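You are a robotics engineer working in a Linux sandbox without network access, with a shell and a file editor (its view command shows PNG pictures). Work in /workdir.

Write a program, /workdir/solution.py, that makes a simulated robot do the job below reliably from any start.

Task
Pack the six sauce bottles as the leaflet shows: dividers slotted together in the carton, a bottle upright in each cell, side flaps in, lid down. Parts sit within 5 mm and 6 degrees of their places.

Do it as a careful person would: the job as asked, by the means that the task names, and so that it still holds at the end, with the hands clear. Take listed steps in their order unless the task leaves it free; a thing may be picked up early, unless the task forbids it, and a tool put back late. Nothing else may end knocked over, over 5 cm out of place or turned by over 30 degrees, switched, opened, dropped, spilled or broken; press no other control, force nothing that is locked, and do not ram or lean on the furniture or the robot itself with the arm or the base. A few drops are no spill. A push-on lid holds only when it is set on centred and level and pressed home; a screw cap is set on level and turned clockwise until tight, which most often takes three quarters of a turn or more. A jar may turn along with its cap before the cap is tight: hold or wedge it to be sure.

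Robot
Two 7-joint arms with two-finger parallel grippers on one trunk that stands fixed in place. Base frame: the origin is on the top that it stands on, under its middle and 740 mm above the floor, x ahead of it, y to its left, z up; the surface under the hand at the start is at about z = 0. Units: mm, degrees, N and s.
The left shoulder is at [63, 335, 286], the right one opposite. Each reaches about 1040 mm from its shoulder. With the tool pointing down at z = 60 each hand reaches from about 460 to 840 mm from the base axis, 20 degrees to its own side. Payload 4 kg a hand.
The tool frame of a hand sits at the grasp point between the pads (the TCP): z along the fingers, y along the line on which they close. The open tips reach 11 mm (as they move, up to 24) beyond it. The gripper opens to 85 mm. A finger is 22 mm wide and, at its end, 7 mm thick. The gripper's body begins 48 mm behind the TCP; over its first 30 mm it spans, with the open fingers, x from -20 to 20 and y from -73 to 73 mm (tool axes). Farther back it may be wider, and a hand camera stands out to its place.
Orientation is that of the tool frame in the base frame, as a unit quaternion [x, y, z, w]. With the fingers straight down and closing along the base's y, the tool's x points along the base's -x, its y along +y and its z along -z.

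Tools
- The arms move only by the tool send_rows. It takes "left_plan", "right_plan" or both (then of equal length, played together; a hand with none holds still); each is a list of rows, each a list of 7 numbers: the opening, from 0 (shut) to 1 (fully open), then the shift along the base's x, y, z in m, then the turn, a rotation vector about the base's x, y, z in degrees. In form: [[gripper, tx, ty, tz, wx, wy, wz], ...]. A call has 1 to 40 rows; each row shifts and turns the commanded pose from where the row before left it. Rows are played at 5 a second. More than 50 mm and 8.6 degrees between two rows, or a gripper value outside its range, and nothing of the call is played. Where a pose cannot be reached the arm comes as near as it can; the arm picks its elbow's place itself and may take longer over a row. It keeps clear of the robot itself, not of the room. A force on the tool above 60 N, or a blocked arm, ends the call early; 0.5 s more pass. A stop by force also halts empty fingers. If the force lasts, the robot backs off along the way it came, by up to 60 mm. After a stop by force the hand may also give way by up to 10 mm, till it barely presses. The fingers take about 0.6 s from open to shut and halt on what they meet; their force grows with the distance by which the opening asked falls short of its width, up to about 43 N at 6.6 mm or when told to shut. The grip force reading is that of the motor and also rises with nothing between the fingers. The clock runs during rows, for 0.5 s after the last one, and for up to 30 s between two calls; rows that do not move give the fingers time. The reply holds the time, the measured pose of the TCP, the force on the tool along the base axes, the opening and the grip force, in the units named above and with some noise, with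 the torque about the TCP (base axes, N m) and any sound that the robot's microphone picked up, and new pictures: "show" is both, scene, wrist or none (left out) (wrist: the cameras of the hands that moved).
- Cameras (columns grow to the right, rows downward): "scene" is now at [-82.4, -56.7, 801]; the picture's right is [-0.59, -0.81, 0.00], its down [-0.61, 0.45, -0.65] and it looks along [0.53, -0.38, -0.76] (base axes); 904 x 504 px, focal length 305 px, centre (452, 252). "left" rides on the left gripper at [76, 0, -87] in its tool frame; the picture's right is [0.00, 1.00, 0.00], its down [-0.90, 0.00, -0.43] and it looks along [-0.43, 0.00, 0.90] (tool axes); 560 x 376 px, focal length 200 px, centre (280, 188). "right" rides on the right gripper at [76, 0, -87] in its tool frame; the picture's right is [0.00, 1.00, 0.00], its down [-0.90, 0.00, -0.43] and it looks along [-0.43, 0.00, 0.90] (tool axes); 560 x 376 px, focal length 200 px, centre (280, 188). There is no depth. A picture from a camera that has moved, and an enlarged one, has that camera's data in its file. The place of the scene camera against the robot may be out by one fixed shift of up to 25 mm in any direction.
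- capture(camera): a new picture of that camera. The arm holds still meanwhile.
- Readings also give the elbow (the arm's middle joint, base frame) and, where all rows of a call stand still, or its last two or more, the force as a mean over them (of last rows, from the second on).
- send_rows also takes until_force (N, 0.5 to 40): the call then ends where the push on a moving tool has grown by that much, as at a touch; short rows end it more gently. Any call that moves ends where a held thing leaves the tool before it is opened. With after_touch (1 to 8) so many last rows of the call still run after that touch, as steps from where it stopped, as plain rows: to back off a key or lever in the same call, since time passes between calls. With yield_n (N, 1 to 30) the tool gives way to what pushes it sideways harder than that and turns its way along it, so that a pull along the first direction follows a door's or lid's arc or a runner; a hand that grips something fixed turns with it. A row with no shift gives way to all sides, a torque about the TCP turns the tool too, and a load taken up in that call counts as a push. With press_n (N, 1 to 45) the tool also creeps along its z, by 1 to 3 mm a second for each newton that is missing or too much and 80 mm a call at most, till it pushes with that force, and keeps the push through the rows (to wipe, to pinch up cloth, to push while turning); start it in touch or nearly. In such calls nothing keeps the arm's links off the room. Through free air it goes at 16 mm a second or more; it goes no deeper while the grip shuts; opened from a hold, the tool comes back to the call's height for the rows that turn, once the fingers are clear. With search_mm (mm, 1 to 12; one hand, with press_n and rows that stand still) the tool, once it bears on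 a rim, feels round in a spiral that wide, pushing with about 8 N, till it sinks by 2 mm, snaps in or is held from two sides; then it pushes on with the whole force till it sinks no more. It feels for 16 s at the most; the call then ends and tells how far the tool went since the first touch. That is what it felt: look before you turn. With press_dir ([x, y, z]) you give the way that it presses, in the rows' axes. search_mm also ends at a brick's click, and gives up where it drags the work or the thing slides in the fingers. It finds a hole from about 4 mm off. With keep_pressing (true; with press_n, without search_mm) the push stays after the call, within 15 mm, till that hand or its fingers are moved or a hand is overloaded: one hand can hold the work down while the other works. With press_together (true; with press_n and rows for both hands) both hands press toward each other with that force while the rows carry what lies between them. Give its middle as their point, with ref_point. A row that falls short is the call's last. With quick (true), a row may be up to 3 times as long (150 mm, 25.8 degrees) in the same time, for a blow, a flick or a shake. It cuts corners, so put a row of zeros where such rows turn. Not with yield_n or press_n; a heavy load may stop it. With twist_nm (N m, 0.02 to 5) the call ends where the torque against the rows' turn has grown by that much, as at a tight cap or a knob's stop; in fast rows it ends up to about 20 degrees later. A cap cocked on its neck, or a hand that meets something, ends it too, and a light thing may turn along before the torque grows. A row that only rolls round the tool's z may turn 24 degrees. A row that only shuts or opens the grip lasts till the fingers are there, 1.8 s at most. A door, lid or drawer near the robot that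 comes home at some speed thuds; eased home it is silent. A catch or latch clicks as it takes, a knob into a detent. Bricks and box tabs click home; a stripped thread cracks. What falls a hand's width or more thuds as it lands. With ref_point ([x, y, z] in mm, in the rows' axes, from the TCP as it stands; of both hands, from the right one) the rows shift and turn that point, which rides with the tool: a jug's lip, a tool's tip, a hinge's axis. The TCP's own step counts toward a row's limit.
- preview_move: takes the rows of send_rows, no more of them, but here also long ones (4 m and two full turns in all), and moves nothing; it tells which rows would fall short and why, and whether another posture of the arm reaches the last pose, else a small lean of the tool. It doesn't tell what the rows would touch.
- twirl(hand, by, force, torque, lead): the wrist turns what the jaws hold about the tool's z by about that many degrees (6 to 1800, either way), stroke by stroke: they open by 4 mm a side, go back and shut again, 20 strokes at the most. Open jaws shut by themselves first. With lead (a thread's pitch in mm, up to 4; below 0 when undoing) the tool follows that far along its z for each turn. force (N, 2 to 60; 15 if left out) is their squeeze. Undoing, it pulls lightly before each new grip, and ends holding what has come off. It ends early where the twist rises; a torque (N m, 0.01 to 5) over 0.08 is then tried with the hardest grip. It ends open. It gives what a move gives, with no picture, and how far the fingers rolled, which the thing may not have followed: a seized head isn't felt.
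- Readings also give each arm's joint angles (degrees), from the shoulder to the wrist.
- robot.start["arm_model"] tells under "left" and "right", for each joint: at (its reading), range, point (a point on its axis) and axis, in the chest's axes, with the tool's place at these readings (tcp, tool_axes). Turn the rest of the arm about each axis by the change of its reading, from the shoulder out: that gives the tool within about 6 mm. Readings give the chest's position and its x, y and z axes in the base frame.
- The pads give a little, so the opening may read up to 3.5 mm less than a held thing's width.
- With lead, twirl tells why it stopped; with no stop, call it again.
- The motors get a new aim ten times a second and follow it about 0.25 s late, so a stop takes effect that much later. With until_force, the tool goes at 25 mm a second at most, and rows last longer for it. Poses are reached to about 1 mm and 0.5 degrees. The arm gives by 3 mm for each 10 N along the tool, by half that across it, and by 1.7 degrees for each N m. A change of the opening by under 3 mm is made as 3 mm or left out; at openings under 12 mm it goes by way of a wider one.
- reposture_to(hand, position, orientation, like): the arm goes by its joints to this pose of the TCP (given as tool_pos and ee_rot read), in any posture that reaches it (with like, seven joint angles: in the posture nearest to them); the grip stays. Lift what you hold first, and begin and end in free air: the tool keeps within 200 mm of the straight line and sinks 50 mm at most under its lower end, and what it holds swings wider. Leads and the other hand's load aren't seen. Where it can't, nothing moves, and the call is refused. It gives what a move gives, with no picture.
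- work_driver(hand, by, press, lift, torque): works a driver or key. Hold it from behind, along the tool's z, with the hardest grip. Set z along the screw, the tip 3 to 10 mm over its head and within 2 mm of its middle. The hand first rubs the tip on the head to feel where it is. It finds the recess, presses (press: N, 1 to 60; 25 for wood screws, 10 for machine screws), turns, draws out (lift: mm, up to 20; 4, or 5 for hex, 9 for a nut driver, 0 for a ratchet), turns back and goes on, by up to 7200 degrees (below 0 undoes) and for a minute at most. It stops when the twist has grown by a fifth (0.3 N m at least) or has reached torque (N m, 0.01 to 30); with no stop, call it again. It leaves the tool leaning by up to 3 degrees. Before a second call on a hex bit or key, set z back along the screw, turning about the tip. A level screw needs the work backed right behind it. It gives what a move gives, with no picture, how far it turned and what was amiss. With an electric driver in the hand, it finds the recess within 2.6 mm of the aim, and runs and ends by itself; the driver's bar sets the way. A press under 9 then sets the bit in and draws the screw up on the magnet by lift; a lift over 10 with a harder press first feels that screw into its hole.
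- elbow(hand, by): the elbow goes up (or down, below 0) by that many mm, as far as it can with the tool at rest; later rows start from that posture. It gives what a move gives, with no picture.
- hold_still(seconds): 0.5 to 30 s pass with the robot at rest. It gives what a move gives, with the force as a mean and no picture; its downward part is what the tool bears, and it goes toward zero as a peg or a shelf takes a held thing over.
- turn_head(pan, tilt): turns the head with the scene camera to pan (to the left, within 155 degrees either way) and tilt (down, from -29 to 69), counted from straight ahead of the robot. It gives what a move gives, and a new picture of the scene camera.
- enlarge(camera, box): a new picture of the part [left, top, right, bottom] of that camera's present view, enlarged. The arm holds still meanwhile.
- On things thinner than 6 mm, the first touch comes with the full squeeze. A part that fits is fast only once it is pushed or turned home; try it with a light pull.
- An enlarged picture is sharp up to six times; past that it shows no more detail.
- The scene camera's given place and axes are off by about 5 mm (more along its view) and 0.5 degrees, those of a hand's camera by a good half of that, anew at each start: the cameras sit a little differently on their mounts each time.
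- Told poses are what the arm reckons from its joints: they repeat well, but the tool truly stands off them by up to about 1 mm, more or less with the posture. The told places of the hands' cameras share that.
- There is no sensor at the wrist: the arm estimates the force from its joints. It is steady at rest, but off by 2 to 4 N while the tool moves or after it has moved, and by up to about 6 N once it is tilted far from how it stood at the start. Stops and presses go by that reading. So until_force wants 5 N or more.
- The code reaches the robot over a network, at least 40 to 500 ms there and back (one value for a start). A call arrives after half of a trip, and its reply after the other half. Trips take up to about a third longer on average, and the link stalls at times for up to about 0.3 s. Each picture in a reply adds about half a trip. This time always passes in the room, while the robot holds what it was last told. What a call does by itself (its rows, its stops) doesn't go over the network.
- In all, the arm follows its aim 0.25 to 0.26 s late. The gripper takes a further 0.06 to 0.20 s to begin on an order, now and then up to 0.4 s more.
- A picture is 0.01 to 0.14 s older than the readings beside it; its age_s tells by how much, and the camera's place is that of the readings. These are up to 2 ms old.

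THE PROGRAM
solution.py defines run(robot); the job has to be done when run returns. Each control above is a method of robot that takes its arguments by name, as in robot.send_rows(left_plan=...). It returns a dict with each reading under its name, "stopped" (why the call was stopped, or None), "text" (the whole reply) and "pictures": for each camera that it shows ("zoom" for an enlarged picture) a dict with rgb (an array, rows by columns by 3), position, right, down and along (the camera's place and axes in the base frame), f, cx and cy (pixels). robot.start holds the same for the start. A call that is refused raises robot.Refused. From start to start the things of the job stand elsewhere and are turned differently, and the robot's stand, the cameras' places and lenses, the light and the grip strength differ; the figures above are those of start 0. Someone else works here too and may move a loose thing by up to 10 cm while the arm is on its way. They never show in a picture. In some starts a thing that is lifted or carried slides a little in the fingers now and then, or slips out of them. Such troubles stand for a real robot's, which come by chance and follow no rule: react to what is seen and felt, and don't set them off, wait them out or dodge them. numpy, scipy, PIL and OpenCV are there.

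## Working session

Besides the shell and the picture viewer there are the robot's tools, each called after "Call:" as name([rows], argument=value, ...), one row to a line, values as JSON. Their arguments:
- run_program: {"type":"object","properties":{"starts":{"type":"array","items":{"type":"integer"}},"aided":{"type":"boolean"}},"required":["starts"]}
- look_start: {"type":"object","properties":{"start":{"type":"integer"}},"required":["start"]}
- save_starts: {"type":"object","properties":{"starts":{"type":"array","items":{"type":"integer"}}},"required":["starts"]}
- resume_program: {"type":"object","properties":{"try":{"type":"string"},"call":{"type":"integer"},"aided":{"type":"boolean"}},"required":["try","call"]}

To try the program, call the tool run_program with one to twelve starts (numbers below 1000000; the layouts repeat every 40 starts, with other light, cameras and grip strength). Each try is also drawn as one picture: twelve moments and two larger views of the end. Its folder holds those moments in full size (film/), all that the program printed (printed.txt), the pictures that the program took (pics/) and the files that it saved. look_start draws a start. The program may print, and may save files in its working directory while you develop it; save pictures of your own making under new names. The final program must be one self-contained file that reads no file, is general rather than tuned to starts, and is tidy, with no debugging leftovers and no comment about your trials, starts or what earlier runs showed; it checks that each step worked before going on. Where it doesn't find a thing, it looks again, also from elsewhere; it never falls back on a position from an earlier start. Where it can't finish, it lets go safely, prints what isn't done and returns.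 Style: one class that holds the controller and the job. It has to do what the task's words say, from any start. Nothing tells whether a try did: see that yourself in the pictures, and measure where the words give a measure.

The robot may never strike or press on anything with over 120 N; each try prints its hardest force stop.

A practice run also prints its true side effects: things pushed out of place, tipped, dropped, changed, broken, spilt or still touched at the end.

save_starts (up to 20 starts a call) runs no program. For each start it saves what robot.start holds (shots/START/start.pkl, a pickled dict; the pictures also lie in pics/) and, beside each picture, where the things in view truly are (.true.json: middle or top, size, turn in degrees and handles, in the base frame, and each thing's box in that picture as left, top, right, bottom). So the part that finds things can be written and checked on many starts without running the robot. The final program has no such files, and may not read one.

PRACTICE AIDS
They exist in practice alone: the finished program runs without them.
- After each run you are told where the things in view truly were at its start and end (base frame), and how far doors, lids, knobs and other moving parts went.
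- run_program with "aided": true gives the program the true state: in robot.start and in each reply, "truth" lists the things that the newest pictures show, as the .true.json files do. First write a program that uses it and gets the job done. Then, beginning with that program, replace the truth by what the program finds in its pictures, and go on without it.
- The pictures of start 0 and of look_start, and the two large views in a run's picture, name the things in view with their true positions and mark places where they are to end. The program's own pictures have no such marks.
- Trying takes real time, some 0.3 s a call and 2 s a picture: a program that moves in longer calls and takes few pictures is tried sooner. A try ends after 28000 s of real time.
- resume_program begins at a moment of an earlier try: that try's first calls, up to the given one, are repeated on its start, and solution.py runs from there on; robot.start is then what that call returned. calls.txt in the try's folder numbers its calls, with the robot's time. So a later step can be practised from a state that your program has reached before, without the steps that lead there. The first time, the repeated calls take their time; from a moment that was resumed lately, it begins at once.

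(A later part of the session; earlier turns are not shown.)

```bash
cd /workdir/dev; sed -n 830,1231p p3.py
```

```text
        """Follows the way to a part, grips it and checks the grip; failing that, goes back."""
        self.move(*way[:2], speed=60)
        arrived = self.feel(way[2]) <= 4
        opening = self.opening
        if arrived:
            self.move(opening=0, rest=4)
        if not 0.6 * width < self.width() < width + 2:
            self.move(opening=opening, rest=3)
            self.move(way[1], way[0], speed=60)
            raise RuntimeError("the fingers missed a part" if arrived else "the fingers met something above a part")
        grasp = np.linalg.inv(foot) @ self.tool()
        grasp = self.frame(grasp[0, 3], 0, grasp[2, 3]) @ DOWN @ self.frame(ry=self.tilt(grasp))
        self.load = SimpleNamespace(grasp=grasp, boxes=boxes, width=width, way=way[:2], pick=self.tool())

    def take(self, foot, way, boxes, width):
        self.grip(foot, way, boxes, width)
        self.move(way[1], way[0], speed=60)

    def release(self, opening):
        self.load = None
        self.play(opening=opening, rest=4)

    def put_back(self):
        """Sets the held part down where it was taken."""
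        load = self.load
        self.travel(load.way[0])
        self.move(self.above(load.way[0], 40))
        self.move(*load.way, speed=60)
        self.feel(load.pick, beyond=2)
        self.release(load.width + 14)
        self.move(*load.way[::-1], speed=60)

    def set_down(self):
        """Sets the held bottle down on a free spot of the table."""
        for _ in range(3):
            foot = self.plan_stand(self.load.grasp, self.load.width, self.fenced()).foot
            self.travel(foot @ self.load.grasp)
            if not self.see_slip(self.look()):
                break
        self.move(self.above(foot @ self.load.grasp, 25), speed=120, rest=1)
        self.feel(foot @ self.load.grasp, beyond=6, speed=15)
        self.release(self.load.width + 14)
        if foot[2, 2] > 0.9:
            self.bottles.append(foot[:2, 3])
        else:
            self.fallen.append(foot)
        self.move(self.above(self.tool(), 70), speed=60)

    def at_seat(self, seat, height=0, *nudge):
        """The tool's pose that holds the load this high above a seat in the carton."""
        return self.standing(self.carton) @ seat @ self.frame(z=height) @ self.frame(*nudge) @ self.load.grasp

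    def hover(self, plan):
        """Brings the load over its seat, looking at the carton on the way. Gives the last view."""
        if plan.merit < -5:
            self.put_back()
            raise RuntimeError("the hand has no room to set the part in")
        self.travel(self.at_seat(plan.seat))
        self.see_carton()
        self.move(self.at_seat(plan.seat, 160), rest=2)
        return self.see_carton()

    def lower(self, seat, nudges):
        """Feels the load down to its seat. Where it catches, lifts it a little and tries it nudged aside."""
        height = self.feel(self.at_seat(seat), beyond=4)
        for nudge in nudges:
            if height > SEATED:
                self.move(self.above(self.tool(), 4), self.at_seat(seat, height + 5, *nudge), speed=25)
                height = self.feel(self.at_seat(seat, 0, *nudge), beyond=4, force=10)
        return height <= SEATED

    # ------------------------------------------------------------------ the job

    def pick_divider(self):
        index = self.seated
        plan = self.plan_divider(index)
        if plan.merit < -8:
            raise RuntimeError("the hand has no room at the next divider")
        over = self.divider_stand(self.rest, index) @ plan.turn @ plan.grasp
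        views = []
        for side in (-120, 120):
            if self.raised(over @ self.frame(y=side))[2, 3] > CRUISE + TIP:
                self.travel(over @ self.frame(y=side), opening=20)
                views.append(self.look())
        self.travel(self.frame(*plan.aside) @ over, opening=20)
        self.see_rest(views + [self.look()])
        self.move(self.frame(*plan.aside, 75) @ self.divider_stand(self.rest, index) @ plan.turn @ plan.grasp, rest=2)
        self.see_rest(views + [self.look()])
        foot = self.divider_stand(self.rest, index) @ plan.turn
        self.take(foot, self.way_down(foot @ plan.grasp, plan.aside), self.divider_boxes(np.eye(4), index), 3)

    def enter_divider(self, seat):
        """Dips the divider askew into the carton's mouth and turns it straight, so that its ends miss the rim.

        A divider that has swung in the fingers shoves the carton along as it turns; the grasp is corrected by that.
        """
        skew = (0, 0, 0, 36 if self.seated else 30)
        self.move(self.at_seat(seat, 150, *skew), self.at_seat(seat, 135, *skew), speed=60)
        if self.feel(self.at_seat(seat, 102, *skew), self.at_seat(seat, 96)) > 4:
            return False
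        before = self.standing(self.carton) @ seat
        self.see_carton()
        shoved = (np.linalg.inv(before) @ self.standing(self.carton) @ seat)[0, 3]
        self.load.grasp = self.pivoted(self.load.grasp, -np.degrees(shoved / 72))
        self.move(self.at_seat(seat, 96), speed=25)
        return True

    def pack_divider(self):
        if not self.load:
            self.pick_divider()
        nudges = [(1, 0), (-1, 0), (0, 0), (2, 1), (-2, -1), (0, 0), (1, -2), (-1, 2), (0, 0)]
        for _ in range(3):
            plan = self.plan_divider_seat(self.seated, self.load.grasp, self.obstacles())
            self.hover(plan)
            if self.enter_divider(plan.seat) and self.lower(plan.seat, nudges):
                break
        else:
            self.put_back()
            raise RuntimeError("a divider does not go down to the carton's floor")
        if not self.seated and (shift := self.roomier_shift()).any():
            self.play(self.above(self.tool(), 2), self.frame(*shift, 2) @ self.tool(), speed=30)
            self.carton[:2] += (self.tool() - self.at_seat(plan.seat))[:2, 3]
        self.release(14)
        self.seated += 1
        self.rest[3] = 0
        self.rise()

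    def straighten(self, index):
        """Pinches a short divider that stands askew and turns it back. Tells whether the hand had room for that."""
        seat = self.frame(*DIVIDERS[index].seat)
        skewed = seat @ self.frame(rz=self.skews[index])
        cloud = self.obstacles(lowest=88)
        grasps = [self.frame(rz=flip) @ self.pivoted(self.frame(offset, 0, 99) @ DOWN, tilt)
                  for tilt in (0, -8, 8, -16, 16, -24, 24) for offset in (-39, 39, -30, 30) for flip in (0, 180)]
        merits = [min(self.best([self.standing(self.carton) @ skewed], grasp, 12, cloud)[0], 4) for grasp in grasps]
        if max(merits) < -2:
            return False
        grasp = grasps[np.argmax(merits)]
        self.travel(self.standing(self.carton) @ skewed @ grasp, opening=12)
        self.see_carton()
        pinch, straight = self.standing(self.carton) @ [skewed, seat] @ grasp
        self.move(self.above(pinch, 45), rest=1)
        if self.feel(pinch) < 5:
            self.move(opening=0, rest=4)
            self.play(straight, speed=8, rest=3)
            self.release(9)
        self.move(self.above(self.tool(), 45), speed=40)
        return True

    def straighten_dividers(self):
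        for _ in range(4):
            self.see_contents()
            if not sum(self.straighten(index) for index, skew in self.skews.items() if abs(skew) > 2):
                break

    def rescue(self):
        """Takes up the fallen bottle that lies highest and sets it down where it can be gripped anew."""
        self.fallen.sort(key=lambda foot: foot[2, 3])
        foot = self.fallen.pop()
        views = self.circle(self.apply(foot, [0, 0, 50])[:2], (-135, -45, 45, 135))
        foot, likeness = self.bottle_near(self.apply(foot, [0, 0, CAP]), views)
        self.confirm(likeness, 1.2, "a fallen bottle")
        plan = self.plan_rescue(foot)
        if plan.merit < -8:
            raise RuntimeError("the hand cannot get at a fallen bottle")
        self.travel(plan.way[0], opening=plan.width + 14)
        self.move(self.above(plan.way[0], 30), speed=120)
        self.take(plan.foot, plan.way, self.bottle_boxes(np.eye(4)), plan.width)
        self.set_down()

    def pick_bottle(self):
        for _ in range(4):
            if any(foot[2, 3] > 55 or not self.bottles for foot in self.fallen):
                self.rescue()
        if not self.skews:
            self.straighten_dividers()
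        plans = []
        for spot in sorted(self.bottles, key=lambda spot: np.linalg.norm(spot - self.shoulder[:2])):
            plans.append(self.plan_bottle(spot))
            if plans[-1].merit > 1:
                break
        if not plans:
            raise RuntimeError("a bottle is nowhere to be seen")
        plan = max(plans, key=lambda plan: plan.merit)
        if plan.merit < -5:
            raise RuntimeError("the hand cannot get at a bottle")
        self.travel(self.frame(*plan.spot + plan.aside) @ plan.turn @ plan.grasp, opening=46)
        spot = self.see_cap(plan.spot, needed=self.setbacks < 2)
        self.move(self.frame(*spot + plan.aside, 50) @ plan.turn @ plan.grasp, rest=2)
        spot = self.see_cap(spot, needed=self.setbacks < 2)
        self.bottles = [other for other in self.bottles if other is not plan.spot]
        foot = self.frame(*spot) @ plan.turn
        self.take(foot, self.way_down(foot @ plan.grasp, plan.aside), self.bottle_boxes(np.eye(4)), CAP_WIDTH)

    def leave_bottle(self, plan):
        self.release(34)
        self.rise()
        self.see_cap((self.standing(self.carton) @ plan.seat)[:2, 3])
        self.filled.append(plan.cell)

    def pack_bottle(self):
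        if not self.load:
            self.pick_bottle()
        for attempt in range(4):
            plan = self.plan_cell(self.load.grasp, self.obstacles())
            if not self.see_slip(self.hover(plan)):
                self.move(self.at_seat(plan.seat, 135), speed=60)
                if self.lower(plan.seat, [(4, 0), (-4, 0), (0, 4), (0, -4)] if attempt else []):
                    self.leave_bottle(plan)
                    return
                self.skews = {}
        self.set_down()
        raise RuntimeError("a bottle does not go down into its cell")

    def reseat(self, cell):
        """Moves a packed bottle to the middle of its cell. Out of a narrowed cell it is taken and packed anew."""
        self.filled.remove(cell)
        offset = self.offsets.pop(cell)
        cloud = self.obstacles()
        grasp = self.cap_grasp(
            max(CAP_TILTS, key=lambda tilt: self.plan_cell(self.cap_grasp(tilt), cloud).merit - abs(tilt) / 20))
        plan = self.plan_cell(grasp, cloud)
        self.travel(self.standing(self.carton) @ plan.seat @ grasp, opening=34)
        self.see_carton()
        foot, halfway = (self.standing(self.carton) @ self.frame(*shift) @ plan.seat
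                         for shift in (offset, np.clip(offset / 2, -1.5, 1.5)))
        self.move(self.above(halfway @ grasp, 60))
        self.grip(foot, self.way_down(halfway @ grasp, (0, 0)), self.bottle_boxes(np.eye(4)), CAP_WIDTH)
        self.move(self.at_seat(plan.seat, 4), speed=15, rest=2)
        if cell in self.narrowed():
            self.move(self.at_seat(plan.seat, 120), speed=50)
            self.set_down()
            self.skews = {}
            self.pack_bottle()
        else:
            self.lower(plan.seat, [])
            self.leave_bottle(plan)

    def centre_bottles(self):
        while self.free_cells():
            self.pack_bottle()
        self.see_contents()
        for _ in range(4):
            if self.astray():
                self.reseat(self.astray()[0])
                self.see_contents()

    def pinch_lid(self):
        self.move(opening=0, rest=5)
        if not 1.5 < self.width() < 6:
            self.release(50)
            raise RuntimeError("the fingers missed the lid")

    def work_crease(self):
        """Swings the open lid to and fro between the fingers, since a fresh crease would not let it stay down."""
        cloud = self.surroundings()

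        def astride(angles, heading, swing, lean, offset):
            attitude = self.frame(rz=self.carton[2], rx=lean) @ self.frame(ry=swing) @ self.frame(z=8, rz=heading)
            return [self.frame(*self.apply(self.lid_frame(self.carton, angle), [offset, 0, 100])) @ attitude @ DOWN
                    for angle in angles]

        def rate(choice):
            path = astride([self.carton[3], *SWING], *choice)
            return self.merit([self.above(path[0], 60), *path], 50, cloud) - np.abs(choice[1:]) @ (0.1, 0.2, 0.03)

        choice = max(itertools.product((0, 180), (0, -15, 15, -30, 30), (0, -10, 10), (0, -45, 45)), key=rate)
        self.travel(*astride([self.carton[3]], *choice), opening=50)
        self.see_carton()
        self.move(*astride(np.linspace(self.carton[3], 115, 3), *choice), speed=50)
        for angles in [SWING[:1]] + [SWING, SWING[::-1]] * 16:
            self.move(*astride(angles, *choice), opening=34, rest=3)
        self.move(*astride([115, 90 - choice[2]], *choice), speed=80, rest=1)
        self.pinch_lid()
        self.move(*astride([105, 120], *choice), opening=34, speed=40, rest=1)
        self.move(self.above(self.tool(), 50), speed=50)
        self.worked = True
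        self.see_hinges(self.circle(self.carton[:2], [-45, 45]))

    def fold_flap(self, side):
        """Sweeps a side flap inward with the shut fingers and holds it flat while the crease sets."""
        hinge = self.apply(self.standing(self.carton), [side * 70, 0, 0]) - self.shoulder
        radial = np.degrees(np.arctan2(hinge[1], hinge[0])) - self.carton[2]
        cloud = self.obstacles()
        plans = []
        for lean, heading in itertools.product((0, 8, 16, 24, 32), range(0, 360, 90)):
            attitude = self.frame(rz=radial, ry=lean) @ self.frame(rz=heading - radial) @ DOWN
            corner = np.abs(attitude[2, :2]) @ (11, 7)
            path = [self.frame(side * x, -10, z + corner) @ attitude @ self.frame(z=-TIP)
                    for x, z in ((142, 175), (142, 127), (125, 127), (102, 137), (85, 137), (68, 131), (62, 114))]
            merit = self.merit(self.standing(self.carton) @ path, 0, cloud[cloud[:, 2] > 158])
            plans.append((merit - lean / 8 - heading % 180 / 90, path))
        path = max(plans, key=lambda plan: plan[0])[1]
        self.travel(self.standing(self.carton) @ path[0], opening=0)
        self.see_carton()
        path = self.standing(self.carton) @ path
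        self.move(path[0])
        self.move(*path[1:-1], speed=50)
        if self.feel(path[-1], force=10) > 6:
            raise RuntimeError("a side flap does not fold flat")
        self.reading = self.robot.hold_still(seconds=8)
        self.move(self.above(self.tool(), 20), speed=20)
        self.carton[4 + (side > 0)] = 36
        self.see_hinges(self.circle(self.carton[:2], [0]))

    def lid_poses(self, heading, swing, lean, offset):
        """The tool's poses by the lid's angle: pinching its edge, and pushing on its back with the open fingers."""
        def pinching(angle):
            return (self.lid_frame(self.carton, angle) @ self.frame(offset, 0, 104, ry=swing)
                    @ self.frame(rz=heading) @ DOWN)

        def pushing(angle):
            attitude = self.frame(rz=self.carton[2], rx=-lean * (1 - angle / 60)) @ self.frame(ry=swing)
            touch = self.apply(self.lid_frame(self.carton, angle), [offset, 1.5, 100])
            return self.frame(*touch) @ attitude @ self.frame(-11 * np.sign(swing), -20, 21, heading) @ DOWN

        return pinching, pushing

    def close_lid(self):
        """Eases the lid over the sprung-back flaps by its edge, then presses it flat while the crease sets."""
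        cloud = self.surroundings()

        def astride(pinching):
            return self.frame(*(pinching(self.carton[3]) - pinching(90))[:3, 3]) @ pinching(90)

        def rate(choice):
            pinching, pushing = self.lid_poses(*choice)
            path = [self.above(astride(pinching), 60), astride(pinching), pinching(90), pinching(66),
                    pushing(55), pushing(30), pushing(0)]
            return self.merit(path, 40, cloud) - np.abs(choice[1:]) @ (0.1, 0.05, 0.03)

        choices = itertools.product((0, 180), (0, -15, 15, -30, 30), (0, 20), (0, -45, 45))
        pinching, pushing = self.lid_poses(*max(choices, key=rate))
        self.travel(astride(pinching), opening=50)
        self.see_carton()
        if self.carton[3] > 55:
            self.move(astride(pinching), pinching(90), speed=50)
            self.pinch_lid()
            thickness = self.width()
            angle, deadline = 90, self.reading["t"] + 300
            while angle > 66 and self.reading["t"] < deadline:
                step = int(self.width() < thickness + 1.5)  # wait while the flaps' resistance pries the fingers open
                self.play(pinching(angle - step), start=pinching(angle), rest=1 if step else 10)
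                angle -= step
            self.play(self.frame(*self.lid_frame(self.carton, angle)[:3, 1] * -5) @ pinching(angle), opening=14, rest=2)
            self.play(pushing(55), opening=40, speed=50)
        self.move(*[pushing(angle) for angle in range(55, 0, -10)], opening=40, speed=50)
        self.feel(pushing(-4), force=10, speed=5)
        self.reading = self.robot.hold_still(seconds=10)
        flat = (self.tool() - pushing(0))[2, 3] < 6
        self.move(*[pushing(angle) for angle in (10, 20, 30, 40)], speed=12)
        self.carton[3:] = 5, 1, 1
        if not flat:
            raise RuntimeError("the lid does not go flat")
        self.see_hinges(self.circle(self.carton[:2], [-45, 45]))

    def achieve(self, done, step, *arguments):
        """Repeats a step until it has worked; after each setback the hand rises and looks at everything anew."""
        for self.setbacks in range(7):
            try:
                if self.setbacks:
                    self.survey()
                if not done():
                    step(*arguments)
                if done():
                    return True
            except (RuntimeError, self.robot.Refused) as trouble:
                print(f"Setback: {trouble}")
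        return False

    def withdraw(self):
        try:
            if self.load:
                self.put_back()
            self.travel(self.station(-20))
        except (RuntimeError, self.robot.Refused) as trouble:
            print(f"The hand could not withdraw: {trouble}")

    def run(self):
        steps = [("parking the left arm", lambda: self.reading["left_tool_pos"][1] > self.left_shoulder[1] + 250,
                  self.park_left),
                 ("finding the parts", lambda: self.rest is not None, self.survey)]
        steps += [(f"divider {count}", lambda count=count: self.seated >= count, self.pack_divider)
                  for count in range(1, len(DIVIDERS) + 1)]
        steps += [(f"bottle {count}", lambda count=count: len(self.filled) >= count, self.pack_bottle)
                  for count in range(1, len(CELLS) + 1)]
        steps += [("centring the bottles", lambda: not self.astray(), self.centre_bottles),
                  ("working the lid's crease", lambda: self.worked, self.work_crease),
                  ("first side flap", lambda: self.carton[4] < 70, self.fold_flap, -1),
                  ("second side flap", lambda: self.carton[5] < 70, self.fold_flap, 1),
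                  ("lid", lambda: self.carton[3] < 4, self.close_lid)]
        while steps and self.achieve(*steps[0][1:]):
            steps.pop(0)
        self.withdraw()
        if steps:
            print("Not done: " + ", ".join(step[0] for step in steps))
        else:
            print("The bottles are packed, the side flaps are in and the lid is down.")


def run(robot):
    BottlePacker(robot).run()
```

```bash
cd /workdir/dev; cat aid3.py; cat fin.py; for s in 300 309 313; do echo == $s; grep -E "TROUBLE|!!" ../runs/040_start$s/log.txt | head -20; done
```

```text
import pickle, time, traceback
np.set_printoptions(precision=1,suppress=True,linewidth=200)
class Spy:
    def __init__(s,robot,o): s.r=robot; s.o=o; s.start=robot.start; s.Refused=robot.Refused; s.n=0
    def __getattr__(s,name):
        def call(**k):
            try: r=getattr(s.r,name)(**k)
            except s.Refused as e: s.n+=1; s.o.log.append((name,k,{})); s.o.note('!! REFUSED',name,str(e)[:150],k.get('position'),np.round(k.get('like',0))); raise
            s.n+=1; s.o.seen(name,k,r); return r
        return call
class Logged(BottlePacker):
    """Runs the unaided controller; the truth, where given, is only written to the log."""
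    def __init__(s,robot):
        s.T={}; s.log=[]; s.pics=[]; s.t0=time.time(); s.lines=[]; s.states={}
        BottlePacker.__init__(s,Spy(robot,s)); s.seen('start',{},robot.start)
    def seen(s,name,k,r):
        new={}
        for t in r.get('truth',[]): new.setdefault(t['name'],[]).append(t)
        s.T.update(new)
        s.log.append((name,k,{a:b for a,b in r.items() if a not in('pictures','arm_model')}))
        if name=='capture':
            p=dict(list(r['pictures'].values())[0]); p['rgb']=cv2.imencode('.png',p['rgb'])[1]
            s.pics.append(dict(kind='/'.join(f.name for f in traceback.extract_stack()[-5:-3]),pic=p,T=dict(s.T),call=s.robot.n,state=s.state(),reading={a:b for a,b in s.reading.items() if a.startswith('right')}))
        if r.get('stopped') and 'until_force' not in k or r.get('heard') or 'out of reach' in r.get('text',''):
            s.note('!!',name,(r.get('stopped') or '')[:70],r.get('heard'),'REACH' if 'out of reach' in r['text'] else '',r.get('right_tool_pos'),r.get('right_joint angles'))
    def state(s):
        d={k:getattr(s,k) for k in 'opening mount carton rest bottles fallen stands seated filled setbacks offsets skews worked'.split()}
        d['load']=s.load and SimpleNamespace(**{k:v for k,v in vars(s.load).items() if k!='gripped'})
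        return pickle.loads(pickle.dumps(d))
    def note(s,*a): s.lines.append(' '.join(map(str,(s.robot.n,'p%d'%(len(s.pics)-1),s.reading['t'],*a))))
    def cerr(s):
        try:
            t=s.T['bottle carton'][0]; e=s.carton-[*t['centre'][:2],t['yaw']]+[0] if 0 else s.carton-[*t['centre'][:2],t['yaw'],*[s.T['bottle carton '+k][0]['now'] for k in('lid','first side flap','second side flap')]]
            e[2]=(e[2]+90)%180-90; return e
        except KeyError: return np.zeros(6)
    def part(s):
        p=s.tool()[:3,3]-[0,0,50]; c=[t for k in('long divider','short divider','sauce bottle') for t in s.T.get(k,[])]
        return min(c,key=lambda t:np.linalg.norm(t['centre']-p)) if c else None
    def herr(s):
        t=s.part()
        if not t or not s.load: return ''
        f=s.tool()@np.linalg.inv(s.load.grasp); return 'inhand',s.apply(np.linalg.inv(f),t['centre'])-[0,0,52 if s.load.width>9 else 42],'tilt',t['tilt']
    def search(s,*a):
        t=time.process_time(); r=super().search(*a); s.note('search',r[0],'%.2f'%r[1],'cpu %.0f'%(time.process_time()-t)); return r
    def survey(s):
        try: super().survey()
        finally: s.note('SURVEY cerr',s.cerr()[:3],'bottles',np.round(s.bottles).astype(int).tolist(),len(s.filled),'FALLEN' if s.fallen else '',[(f[:3,3].round().tolist(),f[:3,2].round(2).tolist()) for f in s.fallen])
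    def confirm(s,q,*a): s.q=q; (q<a[0]+.05) and s.note('low support',a[1],'%.2f'%q); super().confirm(q,*a)
    def see_carton(s):
        old=s.carton; v=super().see_carton(); e=s.cerr()
        if np.abs(e[:3]).max()>1.6 or np.abs(e[3:]).max()>12 or np.abs(old-s.carton)[:3].max()>3: s.note('see_carton change',s.carton-old,'err',e,'%.2f'%s.q)
        return v
    def see_hinges(s,v): super().see_hinges(v); len(s.filled)==6 and s.note('hinges',s.carton,'err',s.cerr())
    def grip(s,foot,way,b,w):
        s.note('TAKE',foot[:2,3],'w',w,'room %.0f'%s.room(way,w+18,s.obstacles()),'tilt %.0f'%s.tilt(np.linalg.inv(foot)@way[2])); super().grip(foot,way,b,w)
    def see_slip(s,v):
        g=s.load.grasp; r=super().see_slip(v)
        if g is not s.load.grasp: s.note('SLIP seen %.0f'%(s.tilt(s.load.grasp)-s.tilt(g)),'%.0f'%(s.load.grasp-g)[2,3],*s.herr())
        return r
    def plan_rescue(s,f):
        t=time.process_time(); p=super().plan_rescue(f); c=s.apply(f,[0,0,52])
        s.note('RESCUE',c,f[:3,2]*10,'like %.2f'%s.q,'err',min([t['centre']-c for t in s.T.get('sauce bottle',[])],key=np.linalg.norm,default=''),'merit %.1f rank %.1f'%(p.merit,p.rank),'toolz',p.way[0][:3,2]*10,'cpu %.0f'%(time.process_time()-t)); return p
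    def release(s,o):
        if s.load and s.load.width>9 and o!=34: s.note('set down',s.tool()[:3,3],s.tool()[:3,2]*10,*s.herr())
        super().release(o)
    def hover(s,plan): v=super().hover(plan); s.note('hover %.1f'%plan.merit,*s.herr()); return v
    def feel(s,*a,**k):
        h=super().feel(*a,**k)
        if h>3: s.note('feel %.1f'%h,(s.tool()-a[-1])[:2,3]@a[-1][:2,:2],*s.herr())
        return h
    def see_contents(s):
        super().see_contents(); c=s.T.get('bottle carton'); o=[]
        for cell in s.filled:
            tr=min([np.subtract(t['centre'],c[0]['centre'])[:2]@s.standing(s.carton)[:2,:2]-cell for t in s.T['sauce bottle']],key=np.linalg.norm) if c else 0
            o.append('%.1f(%.1f)'%(np.linalg.norm(s.offsets[cell]),np.linalg.norm(tr)))
        s.note('OFFSETS',*o,list(s.skews.values()),sorted((t['yaw']-c[0]['yaw']+45)%90-45 for t in s.T['short divider']) if c else '')
    def straighten(s,i): r=super().straighten(i); s.note('STRAIGHTEN',i,s.skews[i],r); return r
    def put_back(s): s.note('PUT BACK'); super().put_back()
    def roomier_shift(s): t=time.process_time(); r=super().roomier_shift(); r.any() and s.note('shift',r,'cpu %.0f'%(time.process_time()-t)); return r
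    def achieve(s,done,step,*a):
        def logged(*a):
            try: step(*a)
            except RuntimeError as e: s.note('TROUBLE',e); raise
        return super().achieve(done,logged,*a)
def run(robot):
    a=Logged(robot)
    if 'RESUME' in globals(): RESUME(a)
    try: a.run()
    finally: a.note('END rt %.0f cpu %.0f'%(time.time()-a.t0,time.process_time())); pickle.dump((a.pics,a.log),open('data.pkl','wb')); open('log.txt','w').write('\n'.join(a.lines)+'\n')
import sys,pickle,glob,numpy as np
CELLS=np.array([(-58,29),(58,29),(0,29),(-58,-29),(58,-29),(0,-29)])
def errs(tr):
    T={}
    for t in tr: T.setdefault(t['name'],[]).append(t)
    if 'bottle carton' not in T: return {}
    c=T['bottle carton'][0]; a=np.radians(c['yaw']); R=np.array([[np.cos(a),-np.sin(a)],[np.sin(a),np.cos(a)]]); o={}
    for k in('long divider','short divider','sauce bottle'):
        for t in T.get(k,[]):
            p=(np.array(t['centre'][:2])-c['centre'][:2])@R
            if abs(p[0])>85 or abs(p[1])>55 or t['centre'][2]>62: continue
            if k[0]=='l': o['L']=(*p,(t['yaw']-c['yaw']+90)%180-90)
            elif k[1]=='h': o['S%d'%(p[0]>0)]=(p[0]-29*np.sign(p[0]),p[1],(t['yaw']-c['yaw'])%180-90)
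            else: i=np.argmin(np.linalg.norm(CELLS-p,axis=1)); o['b%d'%i]=(*(p-CELLS[i]),t['tilt'])
    return o
if __name__=='__main__':
  for g in sys.argv[1:]:
    for f in sorted(glob.glob(f'/workdir/runs/{g}*/data.pkl')):
        P,L=pickle.load(open(f,'rb')); last={}; first={}
        for n,k,r in L:
            if n=='capture':
                e=errs(r.get('truth',[])); last.update(e)
                for a in e: first.setdefault(a,e[a])
        print(f[14:-9],' '.join(('%s %.0f/%.0f>%.0f'%(k,np.hypot(*v[:2]),first[k][2],v[2]) if k[0]!='b' else '%.1f>%.1f'%(np.hypot(*first[k][:2]),np.hypot(*v[:2]))) for k,v in sorted(last.items())))
== 300
167 p28 302.4 TROUBLE a divider does not go down to the carton's floor
318 p68 617.4 TROUBLE the carton is not where it was
548 p111 1104.8 !! send_rows stopped in row 12 (right hand): the force on the tool changed by as mu thud  [183.9, -395.3, 142.0] [-54.2, 15.3, 8.6, 138.5, -19.3, 55.2, -12.4]
== 309
247 p62 542.7 TROUBLE a bottle is not where it should be
338 p79 804.9 !! send_rows  thud  [275.3, -545.1, 138.3] [-41.6, 14.8, 4.4, 126.4, -1.7, 39.1, -49.1]
395 p83 915.7 !! send_rows stopped in row 13 (right hand): the force on the tool changed by as mu thud  [217.9, -601.0, 139.2] [-52.9, 15.4, 9.0, 125.2, -4.2, 39.5, -31.3]
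== 313
215 p55 408.2 !! send_rows stopped in row 4 (right hand): the held thing left the tool; the comma thud  [435.0, -71.0, 304.1] [16.4, 18.4, 0.6, 91.5, -29.6, 72.0, -80.8]
215 p55 409.7 TROUBLE a part slipped out of the fingers
291 p77 619.7 !! send_rows stopped in row 7 (right hand): the held thing left the tool; the comma None  [363.5, -112.3, 102.7] [3.5, 24.1, -22.1, 134.6, -52.3, 10.8, -138.2]
291 p77 621.9 TROUBLE stopped in row 7 (right hand): the held thing left the tool; the commanded pose is now the measured one
469 p113 1099.1 !! send_rows  thud  [379.3, -481.3, 138.0] [-25.2, 19.9, 0.5, 118.1, -0.4, 42.0, -37.6]
481 p115 1127.9 !! send_rows  thud  [325.5, -369.3, 138.3] [-4.9, 10.8, 4.1, 132.3, -0.9, 36.9, -53.7]
527 p117 1204.6 !! send_rows stopped in row 13 (right hand): the force on the tool changed by as mu thud  [398.4, -404.4, 139.8] [-19.6, 19.6, -9.2, 118.7, 5.2, 42.2, -57.0]
```

```bash
cd /workdir/runs; for s in 300 313; do echo == $s; cut -c1-170 040_start$s/log.txt | grep -v "hover" | head -70; done
```

```text
== 300
20 p5 39.3 search [ 244.6 -346.3  271.7  111.9  119.5  118.1] 0.95 cpu 8
29 p8 76.0 search [ 243.5 -641.2  213.9    0.5] 0.86 cpu 19
29 p8 76.0 SURVEY cerr [-0.2 -0.1 -0.2] bottles [[113, -152], [330, -484], [249, -135], [355, -154], [285, -21], [437, -281]] 0  []
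40 p12 121.8 TAKE [ 267.4 -677.9] w 3 room 30 tilt 24
68 p19 170.9 TAKE [ 243.1 -640.6] w 3 room 30 tilt 16
83 p22 198.0 feel 19.3 [-0.1  0.5] inhand [  0.9   0.5 -19.4] tilt 0
85 p22 200.1 feel 19.4 [ 0.6 -0. ] inhand [  0.7  -0.7 -19.3] tilt 0
87 p22 202.2 feel 19.2 [-0.6 -0.6] inhand [  1.2   0.  -19.2] tilt 0
89 p22 204.3 feel 19.2 [-0.1  0.2] inhand [  0.4  -0.5 -19.1] tilt 0
91 p22 206.4 feel 19.0 [-0.1 -0.2] inhand [  0.8  -0.2 -19. ] tilt 0
93 p22 208.5 feel 19.1 [0.  0.1] inhand [  1.3  -0.4 -19.1] tilt 0
95 p22 210.6 feel 19.1 [-0.2  0.3] inhand [  0.6  -0.7 -19.1] tilt 0
97 p22 212.7 feel 19.1 [0.1 0.1] inhand [  1.1   0.1 -19. ] tilt 0
99 p22 214.8 feel 19.2 [-0.   0.2] inhand [  1.   -0.6 -19.3] tilt 0
101 p22 216.9 feel 18.9 [ 1.  -0.1] inhand [  0.2   0.  -18.8] tilt 1
112 p25 232.7 feel 18.9 [0.1 0. ] inhand [  0.6  -0.2 -18.9] tilt 0
114 p25 234.8 feel 18.6 [-0.6  0.3] inhand [  0.4  -0.  -18.6] tilt 0
116 p25 236.9 feel 18.7 [ 0.5 -0.1] inhand [  1.1   0.4 -18.7] tilt 0
118 p25 239.0 feel 18.8 [-0.9 -0. ] inhand [  0.7  -0.2 -18.8] tilt 0
120 p25 241.1 feel 18.7 [ 0.2 -0.1] inhand [  0.5   0.5 -18.7] tilt 0
122 p25 243.2 feel 18.6 [-0.1  0.2] inhand [  0.8   0.1 -18.6] tilt 0
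124 p25 245.3 feel 18.5 [-0.1  0. ] inhand [  0.8  -0.2 -18.5] tilt 0
126 p25 247.3 feel 19.0 [-0.4  0.1] inhand [  1.4   0.4 -19.1] tilt 0
128 p25 249.4 feel 18.6 [ 0.9 -0.4] inhand [  0.7  -0.1 -18.6] tilt 1
130 p25 251.6 feel 18.5 [-0.5  0.4] inhand [  1.2   0.3 -18.5] tilt 0
141 p28 267.3 feel 18.5 [1.3 0.8] inhand [  0.3   0.4 -18.4] tilt 0
143 p28 269.3 feel 18.6 [-1.  -0.1] inhand [  1.2   0.3 -18.7] tilt 0
145 p28 271.4 feel 18.6 [0.7 0.5] inhand [  0.9   0.3 -18.5] tilt 0
147 p28 273.6 feel 18.3 [-1.4 -0.4] inhand [  1.2   0.  -18.3] tilt 0
149 p28 275.7 feel 18.6 [ 0.5 -0.5] inhand [  0.7  -0.3 -18.7] tilt 0
151 p28 278.0 feel 18.3 [0.9 0.8] inhand [  0.8  -0.7 -18.3] tilt 0
153 p28 280.1 feel 18.1 [-1.6 -0.1] inhand [  0.8  -0.5 -18.1] tilt 1
155 p28 282.1 feel 18.2 [0.4 0.1] inhand [  0.4  -0.4 -18.2] tilt 0
157 p28 284.2 feel 18.3 [-0.1 -0. ] inhand [  1.1   0.4 -18.3] tilt 0
159 p28 286.3 feel 18.0 [ 0.2 -0.5] inhand [  0.9   0.1 -18. ] tilt 0
159 p28 286.3 PUT BACK
165 p28 299.7 feel 20.1 [ 0.6 -0.3] inhand [  1.6  -0.2 -19.2] tilt 1
167 p28 302.4 TROUBLE a divider does not go down to the carton's floor
186 p34 326.8 search [ 244.9 -350.4  271.   112.5  118.7  118.1] 0.94 cpu 8
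195 p37 363.6 search [ 244.  -641.1  213.9   -1.9] 0.84 cpu 18
195 p37 363.6 SURVEY cerr [-0.6 -0.1  0.1] bottles [[113, -152], [331, -484], [355, -154], [249, -135], [285, -21], [437, -282]] 0  []
206 p41 401.4 TAKE [ 245.9 -638.9] w 3 room 30 tilt 16
221 p44 427.6 feel 38.1 [0.6 0.2] inhand [-0.3 -0.1 -1. ] tilt 1
223 p44 429.7 feel 37.7 [-0.4  0. ] inhand [-0.3 -0.3 -0.6] tilt 1
238 p48 455.5 TAKE [ 217.9 -603.6] w 3 room 30 tilt 16
265 p55 507.9 OFFSETS [1, -1] [0.0, 2.0]
270 p57 523.2 TAKE [ 111.7 -151.3] w 26.4 room 30 tilt -20
290 p62 557.9 TAKE [ 249.  -135.4] w 26.4 room 30 tilt -20
310 p67 599.9 TAKE [ 330.3 -484.6] w 26.4 room 11 tilt 28
318 p68 617.4 low support the carton 0.52
318 p68 617.4 TROUBLE the carton is not where it was
336 p74 641.9 search [ 245.9 -351.   269.4  112.5  119.3  117.6] 0.95 cpu 9
345 p77 666.1 SURVEY cerr [-1.1 -0.4  0.4] bottles [[356, -154], [436, -283], [285, -20]] 2  []
348 p78 679.5 low support the carton 0.52
365 p84 711.4 OFFSETS 1.5(1.6) 1.1(1.4) 1.4(1.9) [1, 0] [0.0, 2.0]
370 p86 727.2 TAKE [ 355.7 -153.7] w 26.4 room 30 tilt 0
390 p91 768.0 TAKE [ 437.  -283.4] w 26.4 room 30 tilt 0
400 p93 781.0 SLIP seen 0 6 inhand [ 0.5  0.3 -1.4] tilt 1
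410 p96 800.1 TAKE [285.2 -20.1] w 26.4 room 30 tilt 0
435 p103 849.9 hinges [ 245.  -350.4  269.4  126.6  123.9  119.1] err [-1.  -0.4  0.4  1.   0.9  1. ]
435 p103 849.9 OFFSETS 1.5(1.6) 0.5(1.4) 1.4(1.9) 0.5(0.7) 0.7(0.8) 0.5(0.9) [1, 0] [0.0, 2.0]
483 p106 984.7 hinges [ 245.2 -350.4  269.4  112.2  123.9  119.6] err [-0.8 -0.4  0.4  0.1  0.8  0.8]
486 p107 990.6 see_carton change [ 0.1 -1.5  0.   0.2  1.   0. ] err [-0.8 -1.9  0.4  0.4  1.8  0.8] 0.94
495 p108 1014.2 hinges [ 245.3 -350.4  269.5  112.    37.1  119.8] err [-0.7 -0.4  0.5 -0.  -0.7  1. ]
507 p110 1043.3 hinges [ 245.7 -350.6  269.5  111.7   37.6   38.9] err [ 0.7 -0.6  0.5 -0.3 -0.3  1.4]
548 p111 1104.8 !! send_rows stopped in row 12 (right hand): the force on the tool changed by as mu thud  [183.9, -395.3, 142.0] [-54.2, 15.3, 8.6, 138.5, -19.3, 55.2, -1
548 p111 1107.7 feel 8.3 [-0. -1.]
557 p113 1138.1 hinges [ 228.9 -355.1  263.6    0.6    1.     1. ] err [-0.1 -0.1 -0.4  0.6  0.5  0.5]
559 p113 1145.1 END rt 1629 cpu 126
== 313
20 p5 40.3 search [ 337.8 -429.5  116.6  112.1  117.3  119.1] 0.89 cpu 8
29 p8 76.7 search [ 377.7 -648.2  142.5   -0.7] 0.90 cpu 19
29 p8 76.7 SURVEY cerr [ 0.7 -0.7 -0.3] bottles [[481, -420], [490, -188], [353, -132], [397, -256], [533, -280], [435, -65]] 0  []
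40 p12 119.5 TAKE [ 350.1 -683.9] w 3 room 30 tilt 0
68 p19 162.5 TAKE [ 377.7 -648.8] w 3 room 30 tilt 0
96 p26 205.1 TAKE [ 404.9 -612.8] w 3 room 30 tilt 0
111 p29 228.3 feel 37.4 [-0.5  0.3] inhand [-0.1  0.7 -0.4] tilt 0
125 p33 261.1 OFFSETS [1, 0] [0.0, 1.0]
130 p35 275.9 TAKE [ 397.6 -256.4] w 26.4 room 30 tilt 0
150 p40 307.4 TAKE [ 353.9 -131.8] w 26.4 room 30 tilt 0
158 p41 319.6 see_carton change [ 1.   0.6 -0.1  0.5  0.1  0. ] err [ 1.7 -0.1 -0.1  0.3 -0.   0.6] 0.90
170 p45 338.7 TAKE [ 482.8 -423. ] w 26.4 room 30 tilt 0
178 p46 349.8 see_carton change [ 1.4  3.1 -0.5 -1.   0.1 -3.7] err [ 0.6 -1.3  0.4 -0.3 -0.1 -2.4] 0.88
190 p50 369.2 TAKE [ 490.6 -189. ] w 26.4 room 30 tilt 0
210 p55 401.9 TAKE [434.2 -65.6] w 26.4 room 30 tilt -28
215 p55 408.2 !! send_rows stopped in row 4 (right hand): the held thing left the tool; the comma thud  [435.0, -71.0, 304.1] [16.4, 18.4, 0.6, 91.5, -29.6, 72.0, -80.8]
215 p55 409.7 TROUBLE a part slipped out of the fingers
233 p61 436.5 search [ 345.  -429.3  116.2  111.9  117.1  118.3] 0.95 cpu 9
242 p64 473.6 SURVEY cerr [ 0.7 -0.4  0.2] bottles [[533, -283]] 4 FALLEN [([412.0, -71.0, 23.0], [-0.96, -0.28, 0.0])]
252 p68 508.8 OFFSETS 1.0(1.0) 1.1(1.3) 2.5(2.3) 2.1(1.3) [1, 0] [0.0, 1.0]
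257 p70 528.7 TAKE [ 535.  -283.7] w 26.4 room 30 tilt -28
267 p72 542.4 see_carton change [-0.2 -0.8 -0.2  0.3  0.   2.9] err [-0.  -1.6 -0.1  0.3 -0.6  3. ] 0.88
284 p77 582.5 RESCUE [362.1 -87.3  24.8] [-9.6 -2.8  0.3] like 1.41 err [ 0.9  0.3 -0.8] merit 4.9 rank 19.6 toolz [ 1.3  3.8 -9.2] cpu 2
287 p77 614.0 TAKE [411.9 -72.5] w 47.0 room 5 tilt 75
291 p77 619.7 !! send_rows stopped in row 7 (right hand): the held thing left the tool; the comma None  [363.5, -112.3, 102.7] [3.5, 24.1, -22.1, 134.6, -52.3, 10.8, -138
291 p77 621.9 TROUBLE stopped in row 7 (right hand): the held thing left the tool; the commanded pose is now the measured one
292 p77 624.4 SURVEY cerr [-0.  -1.6 -1.1] bottles [] 5  []
310 p83 656.4 search [ 344.1 -429.5  116.5  111.8  117.5  118.1] 0.96 cpu 8
319 p86 692.7 SURVEY cerr [ 0.1 -0.6 -0.5] bottles [] 5 FALLEN [([411.0, -41.0, 23.0], [-0.98, -0.21, 0.0])]
331 p90 733.2 RESCUE [359.6 -50.8  23.8] [-9.7 -2.2 -0. ] like 1.40 err [ 0.4 -0.2  0.2] merit 8.5 rank 18.3 toolz [ -0.    0.1 -10. ] cpu 2
334 p90 755.0 TAKE [410.3 -39.1] w 47.0 room 19 tilt -90
344 p91 774.7 set down [ 471.3 -123.5   38.2] [  0.   0. -10.] inhand [-1.1 -0.4  0.7] tilt 90
359 p95 809.1 RESCUE [ 460.3 -127.8   24.5] [-9.4 -3.4  0.3] like 1.42 err [ 0.7 -0.2 -1.5] merit 8.0 rank 27.5 toolz [ 5.   0.2 -8.7] cpu 2
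362 p95 825.0 TAKE [ 509.2 -110. ] w 47.0 room 9 tilt 60
372 p96 847.8 set down [ 465.3 -139.    49.2] [-1.5  8.5 -5. ] inhand [ 2.9 -0.3 -1.6] tilt 1
385 p100 883.2 OFFSETS 0.5(2.3) 1.6(1.5) 2.7(1.5) 2.5(1.2) 1.6(0.2) [1, 0] [-1.0, 0.0]
390 p102 901.7 TAKE [ 462.9 -125.6] w 26.4 room 30 tilt -28
400 p104 916.8 SLIP seen 0 5 inhand [-0.4  0.9 -0.9] tilt 0
415 p109 954.9 hinges [ 343.8 -430.6  116.2  111.8  117.7  117.7] err [ 0.8 -0.6  0.2 -0.3 -0.5 -0.3]
415 p109 954.9 OFFSETS 1.1(1.0) 1.6(2.0) 2.7(2.3) 2.7(2.4) 2.0(1.0) 1.0(1.1) [1, -1] [0.0, 1.0]
463 p112 1086.2 hinges [ 343.9 -430.4  116.2  113.   118.2  118.4] err [ 0.9 -0.4  0.2 -0.2 -0.6 -0.4]
469 p113 1099.1 !! send_rows  thud  [379.3, -481.3, 138.0] [-25.2, 19.9, 0.5, 118.1, -0.4, 42.0, -37.6]
475 p114 1116.4 hinges [ 343.5 -430.6  116.3  112.9   35.   118.3] err [ 0.5 -0.6  0.3 -0.2 -1.1 -0.5]
481 p115 1127.9 !! send_rows  thud  [325.5, -369.3, 138.3] [-4.9, 10.8, 4.1, 132.3, -0.9, 36.9, -53.7]
487 p116 1146.0 hinges [ 344.  -430.9  116.2  113.    31.9   33.4] err [ 1.  -0.9  0.2 -0.  -4.2 -2.8]
527 p117 1204.6 !! send_rows stopped in row 13 (right hand): the force on the tool changed by as mu thud  [398.4, -404.4, 139.8] [-19.6, 19.6, -9.2, 118.7, 5.2, 42.2, -57
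527 p117 1207.8 feel 8.8 [0.6 0.6]
536 p119 1236.1 hinges [ 347.7 -429.7  116.2   -1.1    1.     1. ] err [ 0.7 -0.7  0.2 -1.1  0.5  0.5]
538 p119 1243.0 END rt 1591 cpu 137
```

```bash
cd /workdir/runs; for s in 309 319; do echo == $s; cut -c1-170 040_start$s/log.txt | grep -v "hover\|TAKE" | tail -18; done; ls 040_start319
```

```text
== 309
236 p59 523.0 see_carton change [ 0.3  1.1 -0.7 -0.7 -6.9  6.4] err [ 1.7  0.2 -0.  -0.4  3.7  6.8] 0.80
236 p59 523.0 SLIP seen -9 -1 inhand [ 0.2  0.1 -0.3] tilt 11
240 p60 528.2 see_carton change [-0.  -1.4  0.9  0.8 -0.  -0. ] err [ 1.7 -1.3  0.8  0.4  3.7  6.8] 0.84
242 p61 530.3 see_carton change [ 0.9  0.4 -0.1 -0.3 -0.1 -3.9] err [ 2.6 -0.8  0.7  0.1  3.5  2.9] 0.87
247 p62 542.7 TROUBLE a bottle is not where it should be
265 p68 572.5 search [ 279.3 -608.5  264.1  112.2  119.7  125.6] 0.89 cpu 9
274 p71 611.0 hinges [ 278.6 -607.5  263.7  112.5  118.9  126. ] err [ 0.6 -0.5 -0.3  0.3  0.9  0.7]
274 p71 611.0 SURVEY cerr [ 0.6 -0.5 -0.3] bottles [] 6  []
284 p75 648.4 hinges [ 278.4 -607.5  263.8  112.5  119.1  126.2] err [ 0.4 -0.5 -0.2  0.3  1.1  0.9]
284 p75 648.4 OFFSETS 1.1(1.5) 1.1(1.0) 2.1(2.1) 3.2(2.7) 2.2(2.7) 0.7(0.5) [2, -1] [-1.0, 1.0]
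332 p78 788.9 hinges [ 278.8 -607.3  263.7  114.3  119.3  126.5] err [ 0.8 -0.3 -0.3  0.5  0.7  1.5]
338 p79 804.9 !! send_rows  thud  [275.3, -545.1, 138.3] [-41.6, 14.8, 4.4, 126.4, -1.7, 39.1, -49.1]
344 p80 823.8 hinges [ 279.  -607.6  263.7  113.8   35.5  125.6] err [ 1.  -0.6 -0.3  0.1 -1.2  0.6]
356 p82 852.4 hinges [ 279.3 -607.9  263.9  113.6   36.7   34.1] err [ 1.3 -0.9 -0.1  0.   0.  -0. ]
395 p83 915.7 !! send_rows stopped in row 13 (right hand): the force on the tool changed by as mu thud  [217.9, -601.0, 139.2] [-52.9, 15.4, 9.0, 125.2, -4.2, 39.5, -31.3
395 p83 919.0 feel 8.2 [-0.5  0.1]
404 p85 948.8 hinges [ 272.7 -608.7  263.8    0.6    1.     1. ] err [ 0.7 -0.7 -0.2  0.6  0.5  0.5]
406 p85 955.8 END rt 1309 cpu 81
== 319
20 p5 39.0 search [ 450.6 -489.2  362.   113.2  115.9  122.7] 0.81 cpu 8
29 p8 74.6 search [ 445.4 -673.1  185.5    0.1] 0.82 cpu 18
29 p8 74.6 SURVEY cerr [-0.  -0.3 -0.3] bottles [[172, -300], [271, -265], [479, -178], [397, -332], [509, -277], [487, -364]] 0  []
109 p29 222.5 see_carton change [-1.1 -1.7 -5.   0.8  1.1  2.3] err [-0.9  0.7 -0.2  4.9  0.5  3. ] 0.92
111 p29 228.6 feel 3.4 [0.9 0.7] inhand [-1.6  0.3 -3.5] tilt 0
123 p33 252.3 OFFSETS [1, 0] [0.0, 0.0]
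136 p36 280.5 see_carton change [-0.7 -0.8 -0.1  1.1 -0.8  0.5] err [-1.7 -1.2 -0.3  1.4 -1.7  1.4] 0.92
138 p37 282.1 see_carton change [-0.1  1.1  0.  -0.5  1.2  1.3] err [-1.8 -0.  -0.2  0.9 -0.5  2.7] 0.92
236 p61 457.4 see_carton change [-2.6 -0.8 -0.7  0.  -0.  -0. ] err [-2.  -1.2 -0.7  0.2  5.3  1.9] 0.81
253 p67 497.9 hinges [ 446.5 -491.9  356.6  112.5  117.6  118.4] err [-0.5 -0.9 -0.4  0.4 -0.5  0.4]
253 p67 497.9 OFFSETS 1.8(1.3) 1.1(2.0) 1.4(1.6) 1.0(1.6) 2.7(2.7) 1.1(0.8) [0, 0] [0.0, 0.0]
301 p70 629.2 hinges [ 445.9 -492.1  356.6  113.   117.9  120.3] err [-1.1 -1.1 -0.4  0.2 -1.2  1.2]
307 p71 639.3 !! send_rows  thud  [383.8, -498.5, 137.7] [-27.3, 21.0, 0.5, 116.3, -0.2, 42.5, 24.6]
313 p72 655.8 hinges [ 446.3 -492.2  356.6  113.2   32.8  119.5] err [-0.7 -1.2 -0.4  0.5 -3.2  0.4]
325 p74 681.8 hinges [ 446.5 -491.9  356.8  113.    29.4   33.4] err [-0.5  0.1 -0.2  0.4 -6.7 -2.8]
372 p75 761.4 feel 8.4 [0.6 0.7]
381 p77 792.7 hinges [ 446.6 -497.6  356.7   -0.1    1.     1. ] err [-0.4 -0.6 -0.3 -0.1  0.5  0.5]
383 p77 799.0 END rt 1156 cpu 65
calls.txt
data.pkl
film
film.png
log.txt
pics
printed.txt
solution.py
```

```bash
cd /workdir/runs; cat 040_start319/printed.txt; tail -3 040_start319/calls.txt; ls 040_start319/film | head -30; ls | tail -20; cd ../dev; cat off.py | head -30; cat mkres.py
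```

```text
The bottles are packed, the side flaps are in and the lid is down.
381 792.8 s capture
382 797.9 s reposture_to
383 799.0 s send_rows
00_0s.png
01_35s.png
02_103s.png
03_128s.png
04_164s.png
05_205s.png
06_264s.png
07_330s.png
08_415s.png
09_526s.png
10_649s.png
11_799s.png
038_start206
038_start212
038_start215
038_start218
038_start219
038_start230
038_start237
039_start215
040_start300
040_start303
040_start304
040_start305
040_start307
040_start308
040_start309
040_start312
040_start313
040_start314
040_start316
040_start319
import sys,pickle,importlib,os; sys.path.insert(0,'/workdir/dev')
import numpy as np,cv2
M=importlib.import_module(os.environ.get('MOD','p3'))
np.set_printoptions(precision=1,suppress=True,linewidth=200)
class R:
    Refused=KeyError
    def capture(s,camera):
        p=dict(s.pic)
        if p['rgb'].ndim<3: p['rgb']=cv2.imdecode(p['rgb'],1)
        return {'pictures':{'right':p}}
def at(p,b=None):
    if b is None:
        b=M.BottlePacker.__new__(M.BottlePacker); b.robot=R(); b.shoulder=np.array([63.,-335,286]); b.left_shoulder=np.array([63.,335,286]); b.fallen=[]; b.stands=[]
    b.__dict__.update(pickle.loads(pickle.dumps(p['state']))); b.reading=p['reading']; b.robot.pic=p['pic']
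    return b,b.look()
import sys,pickle,base64
run,call=sys.argv[1],int(sys.argv[2])
P,L=pickle.load(open(f'/workdir/runs/{run}/data.pkl','rb'))
st=[p for p in P if p['call']>call][0]['state']
st.setdefault('stands',max((p['state']['bottles'] for p in P[:14]),key=len)); st['setbacks']=0
model=pickle.load(open('/workdir/shots/0/start.pkl','rb'))['arm_model']
src=open('/workdir/dev/p3.py').read()+open('/workdir/dev/aid3.py').read().replace("    a=Logged(robot)\n","    robot.start.setdefault('arm_model',%r)\n    a=Logged(robot)\n"%model)
src+="\ndef RESUME(a):\n    import base64; a.__dict__.update(pickle.loads(base64.b64decode(%r)))\n    %s\n"%(base64.b64encode(pickle.dumps(st)),sys.argv[3] if len(sys.argv)>3 else 'a.survey()')
open('/workdir/solution.py','w').write(src); print(st['seated'],st['filled'],bool(st['load']))
```

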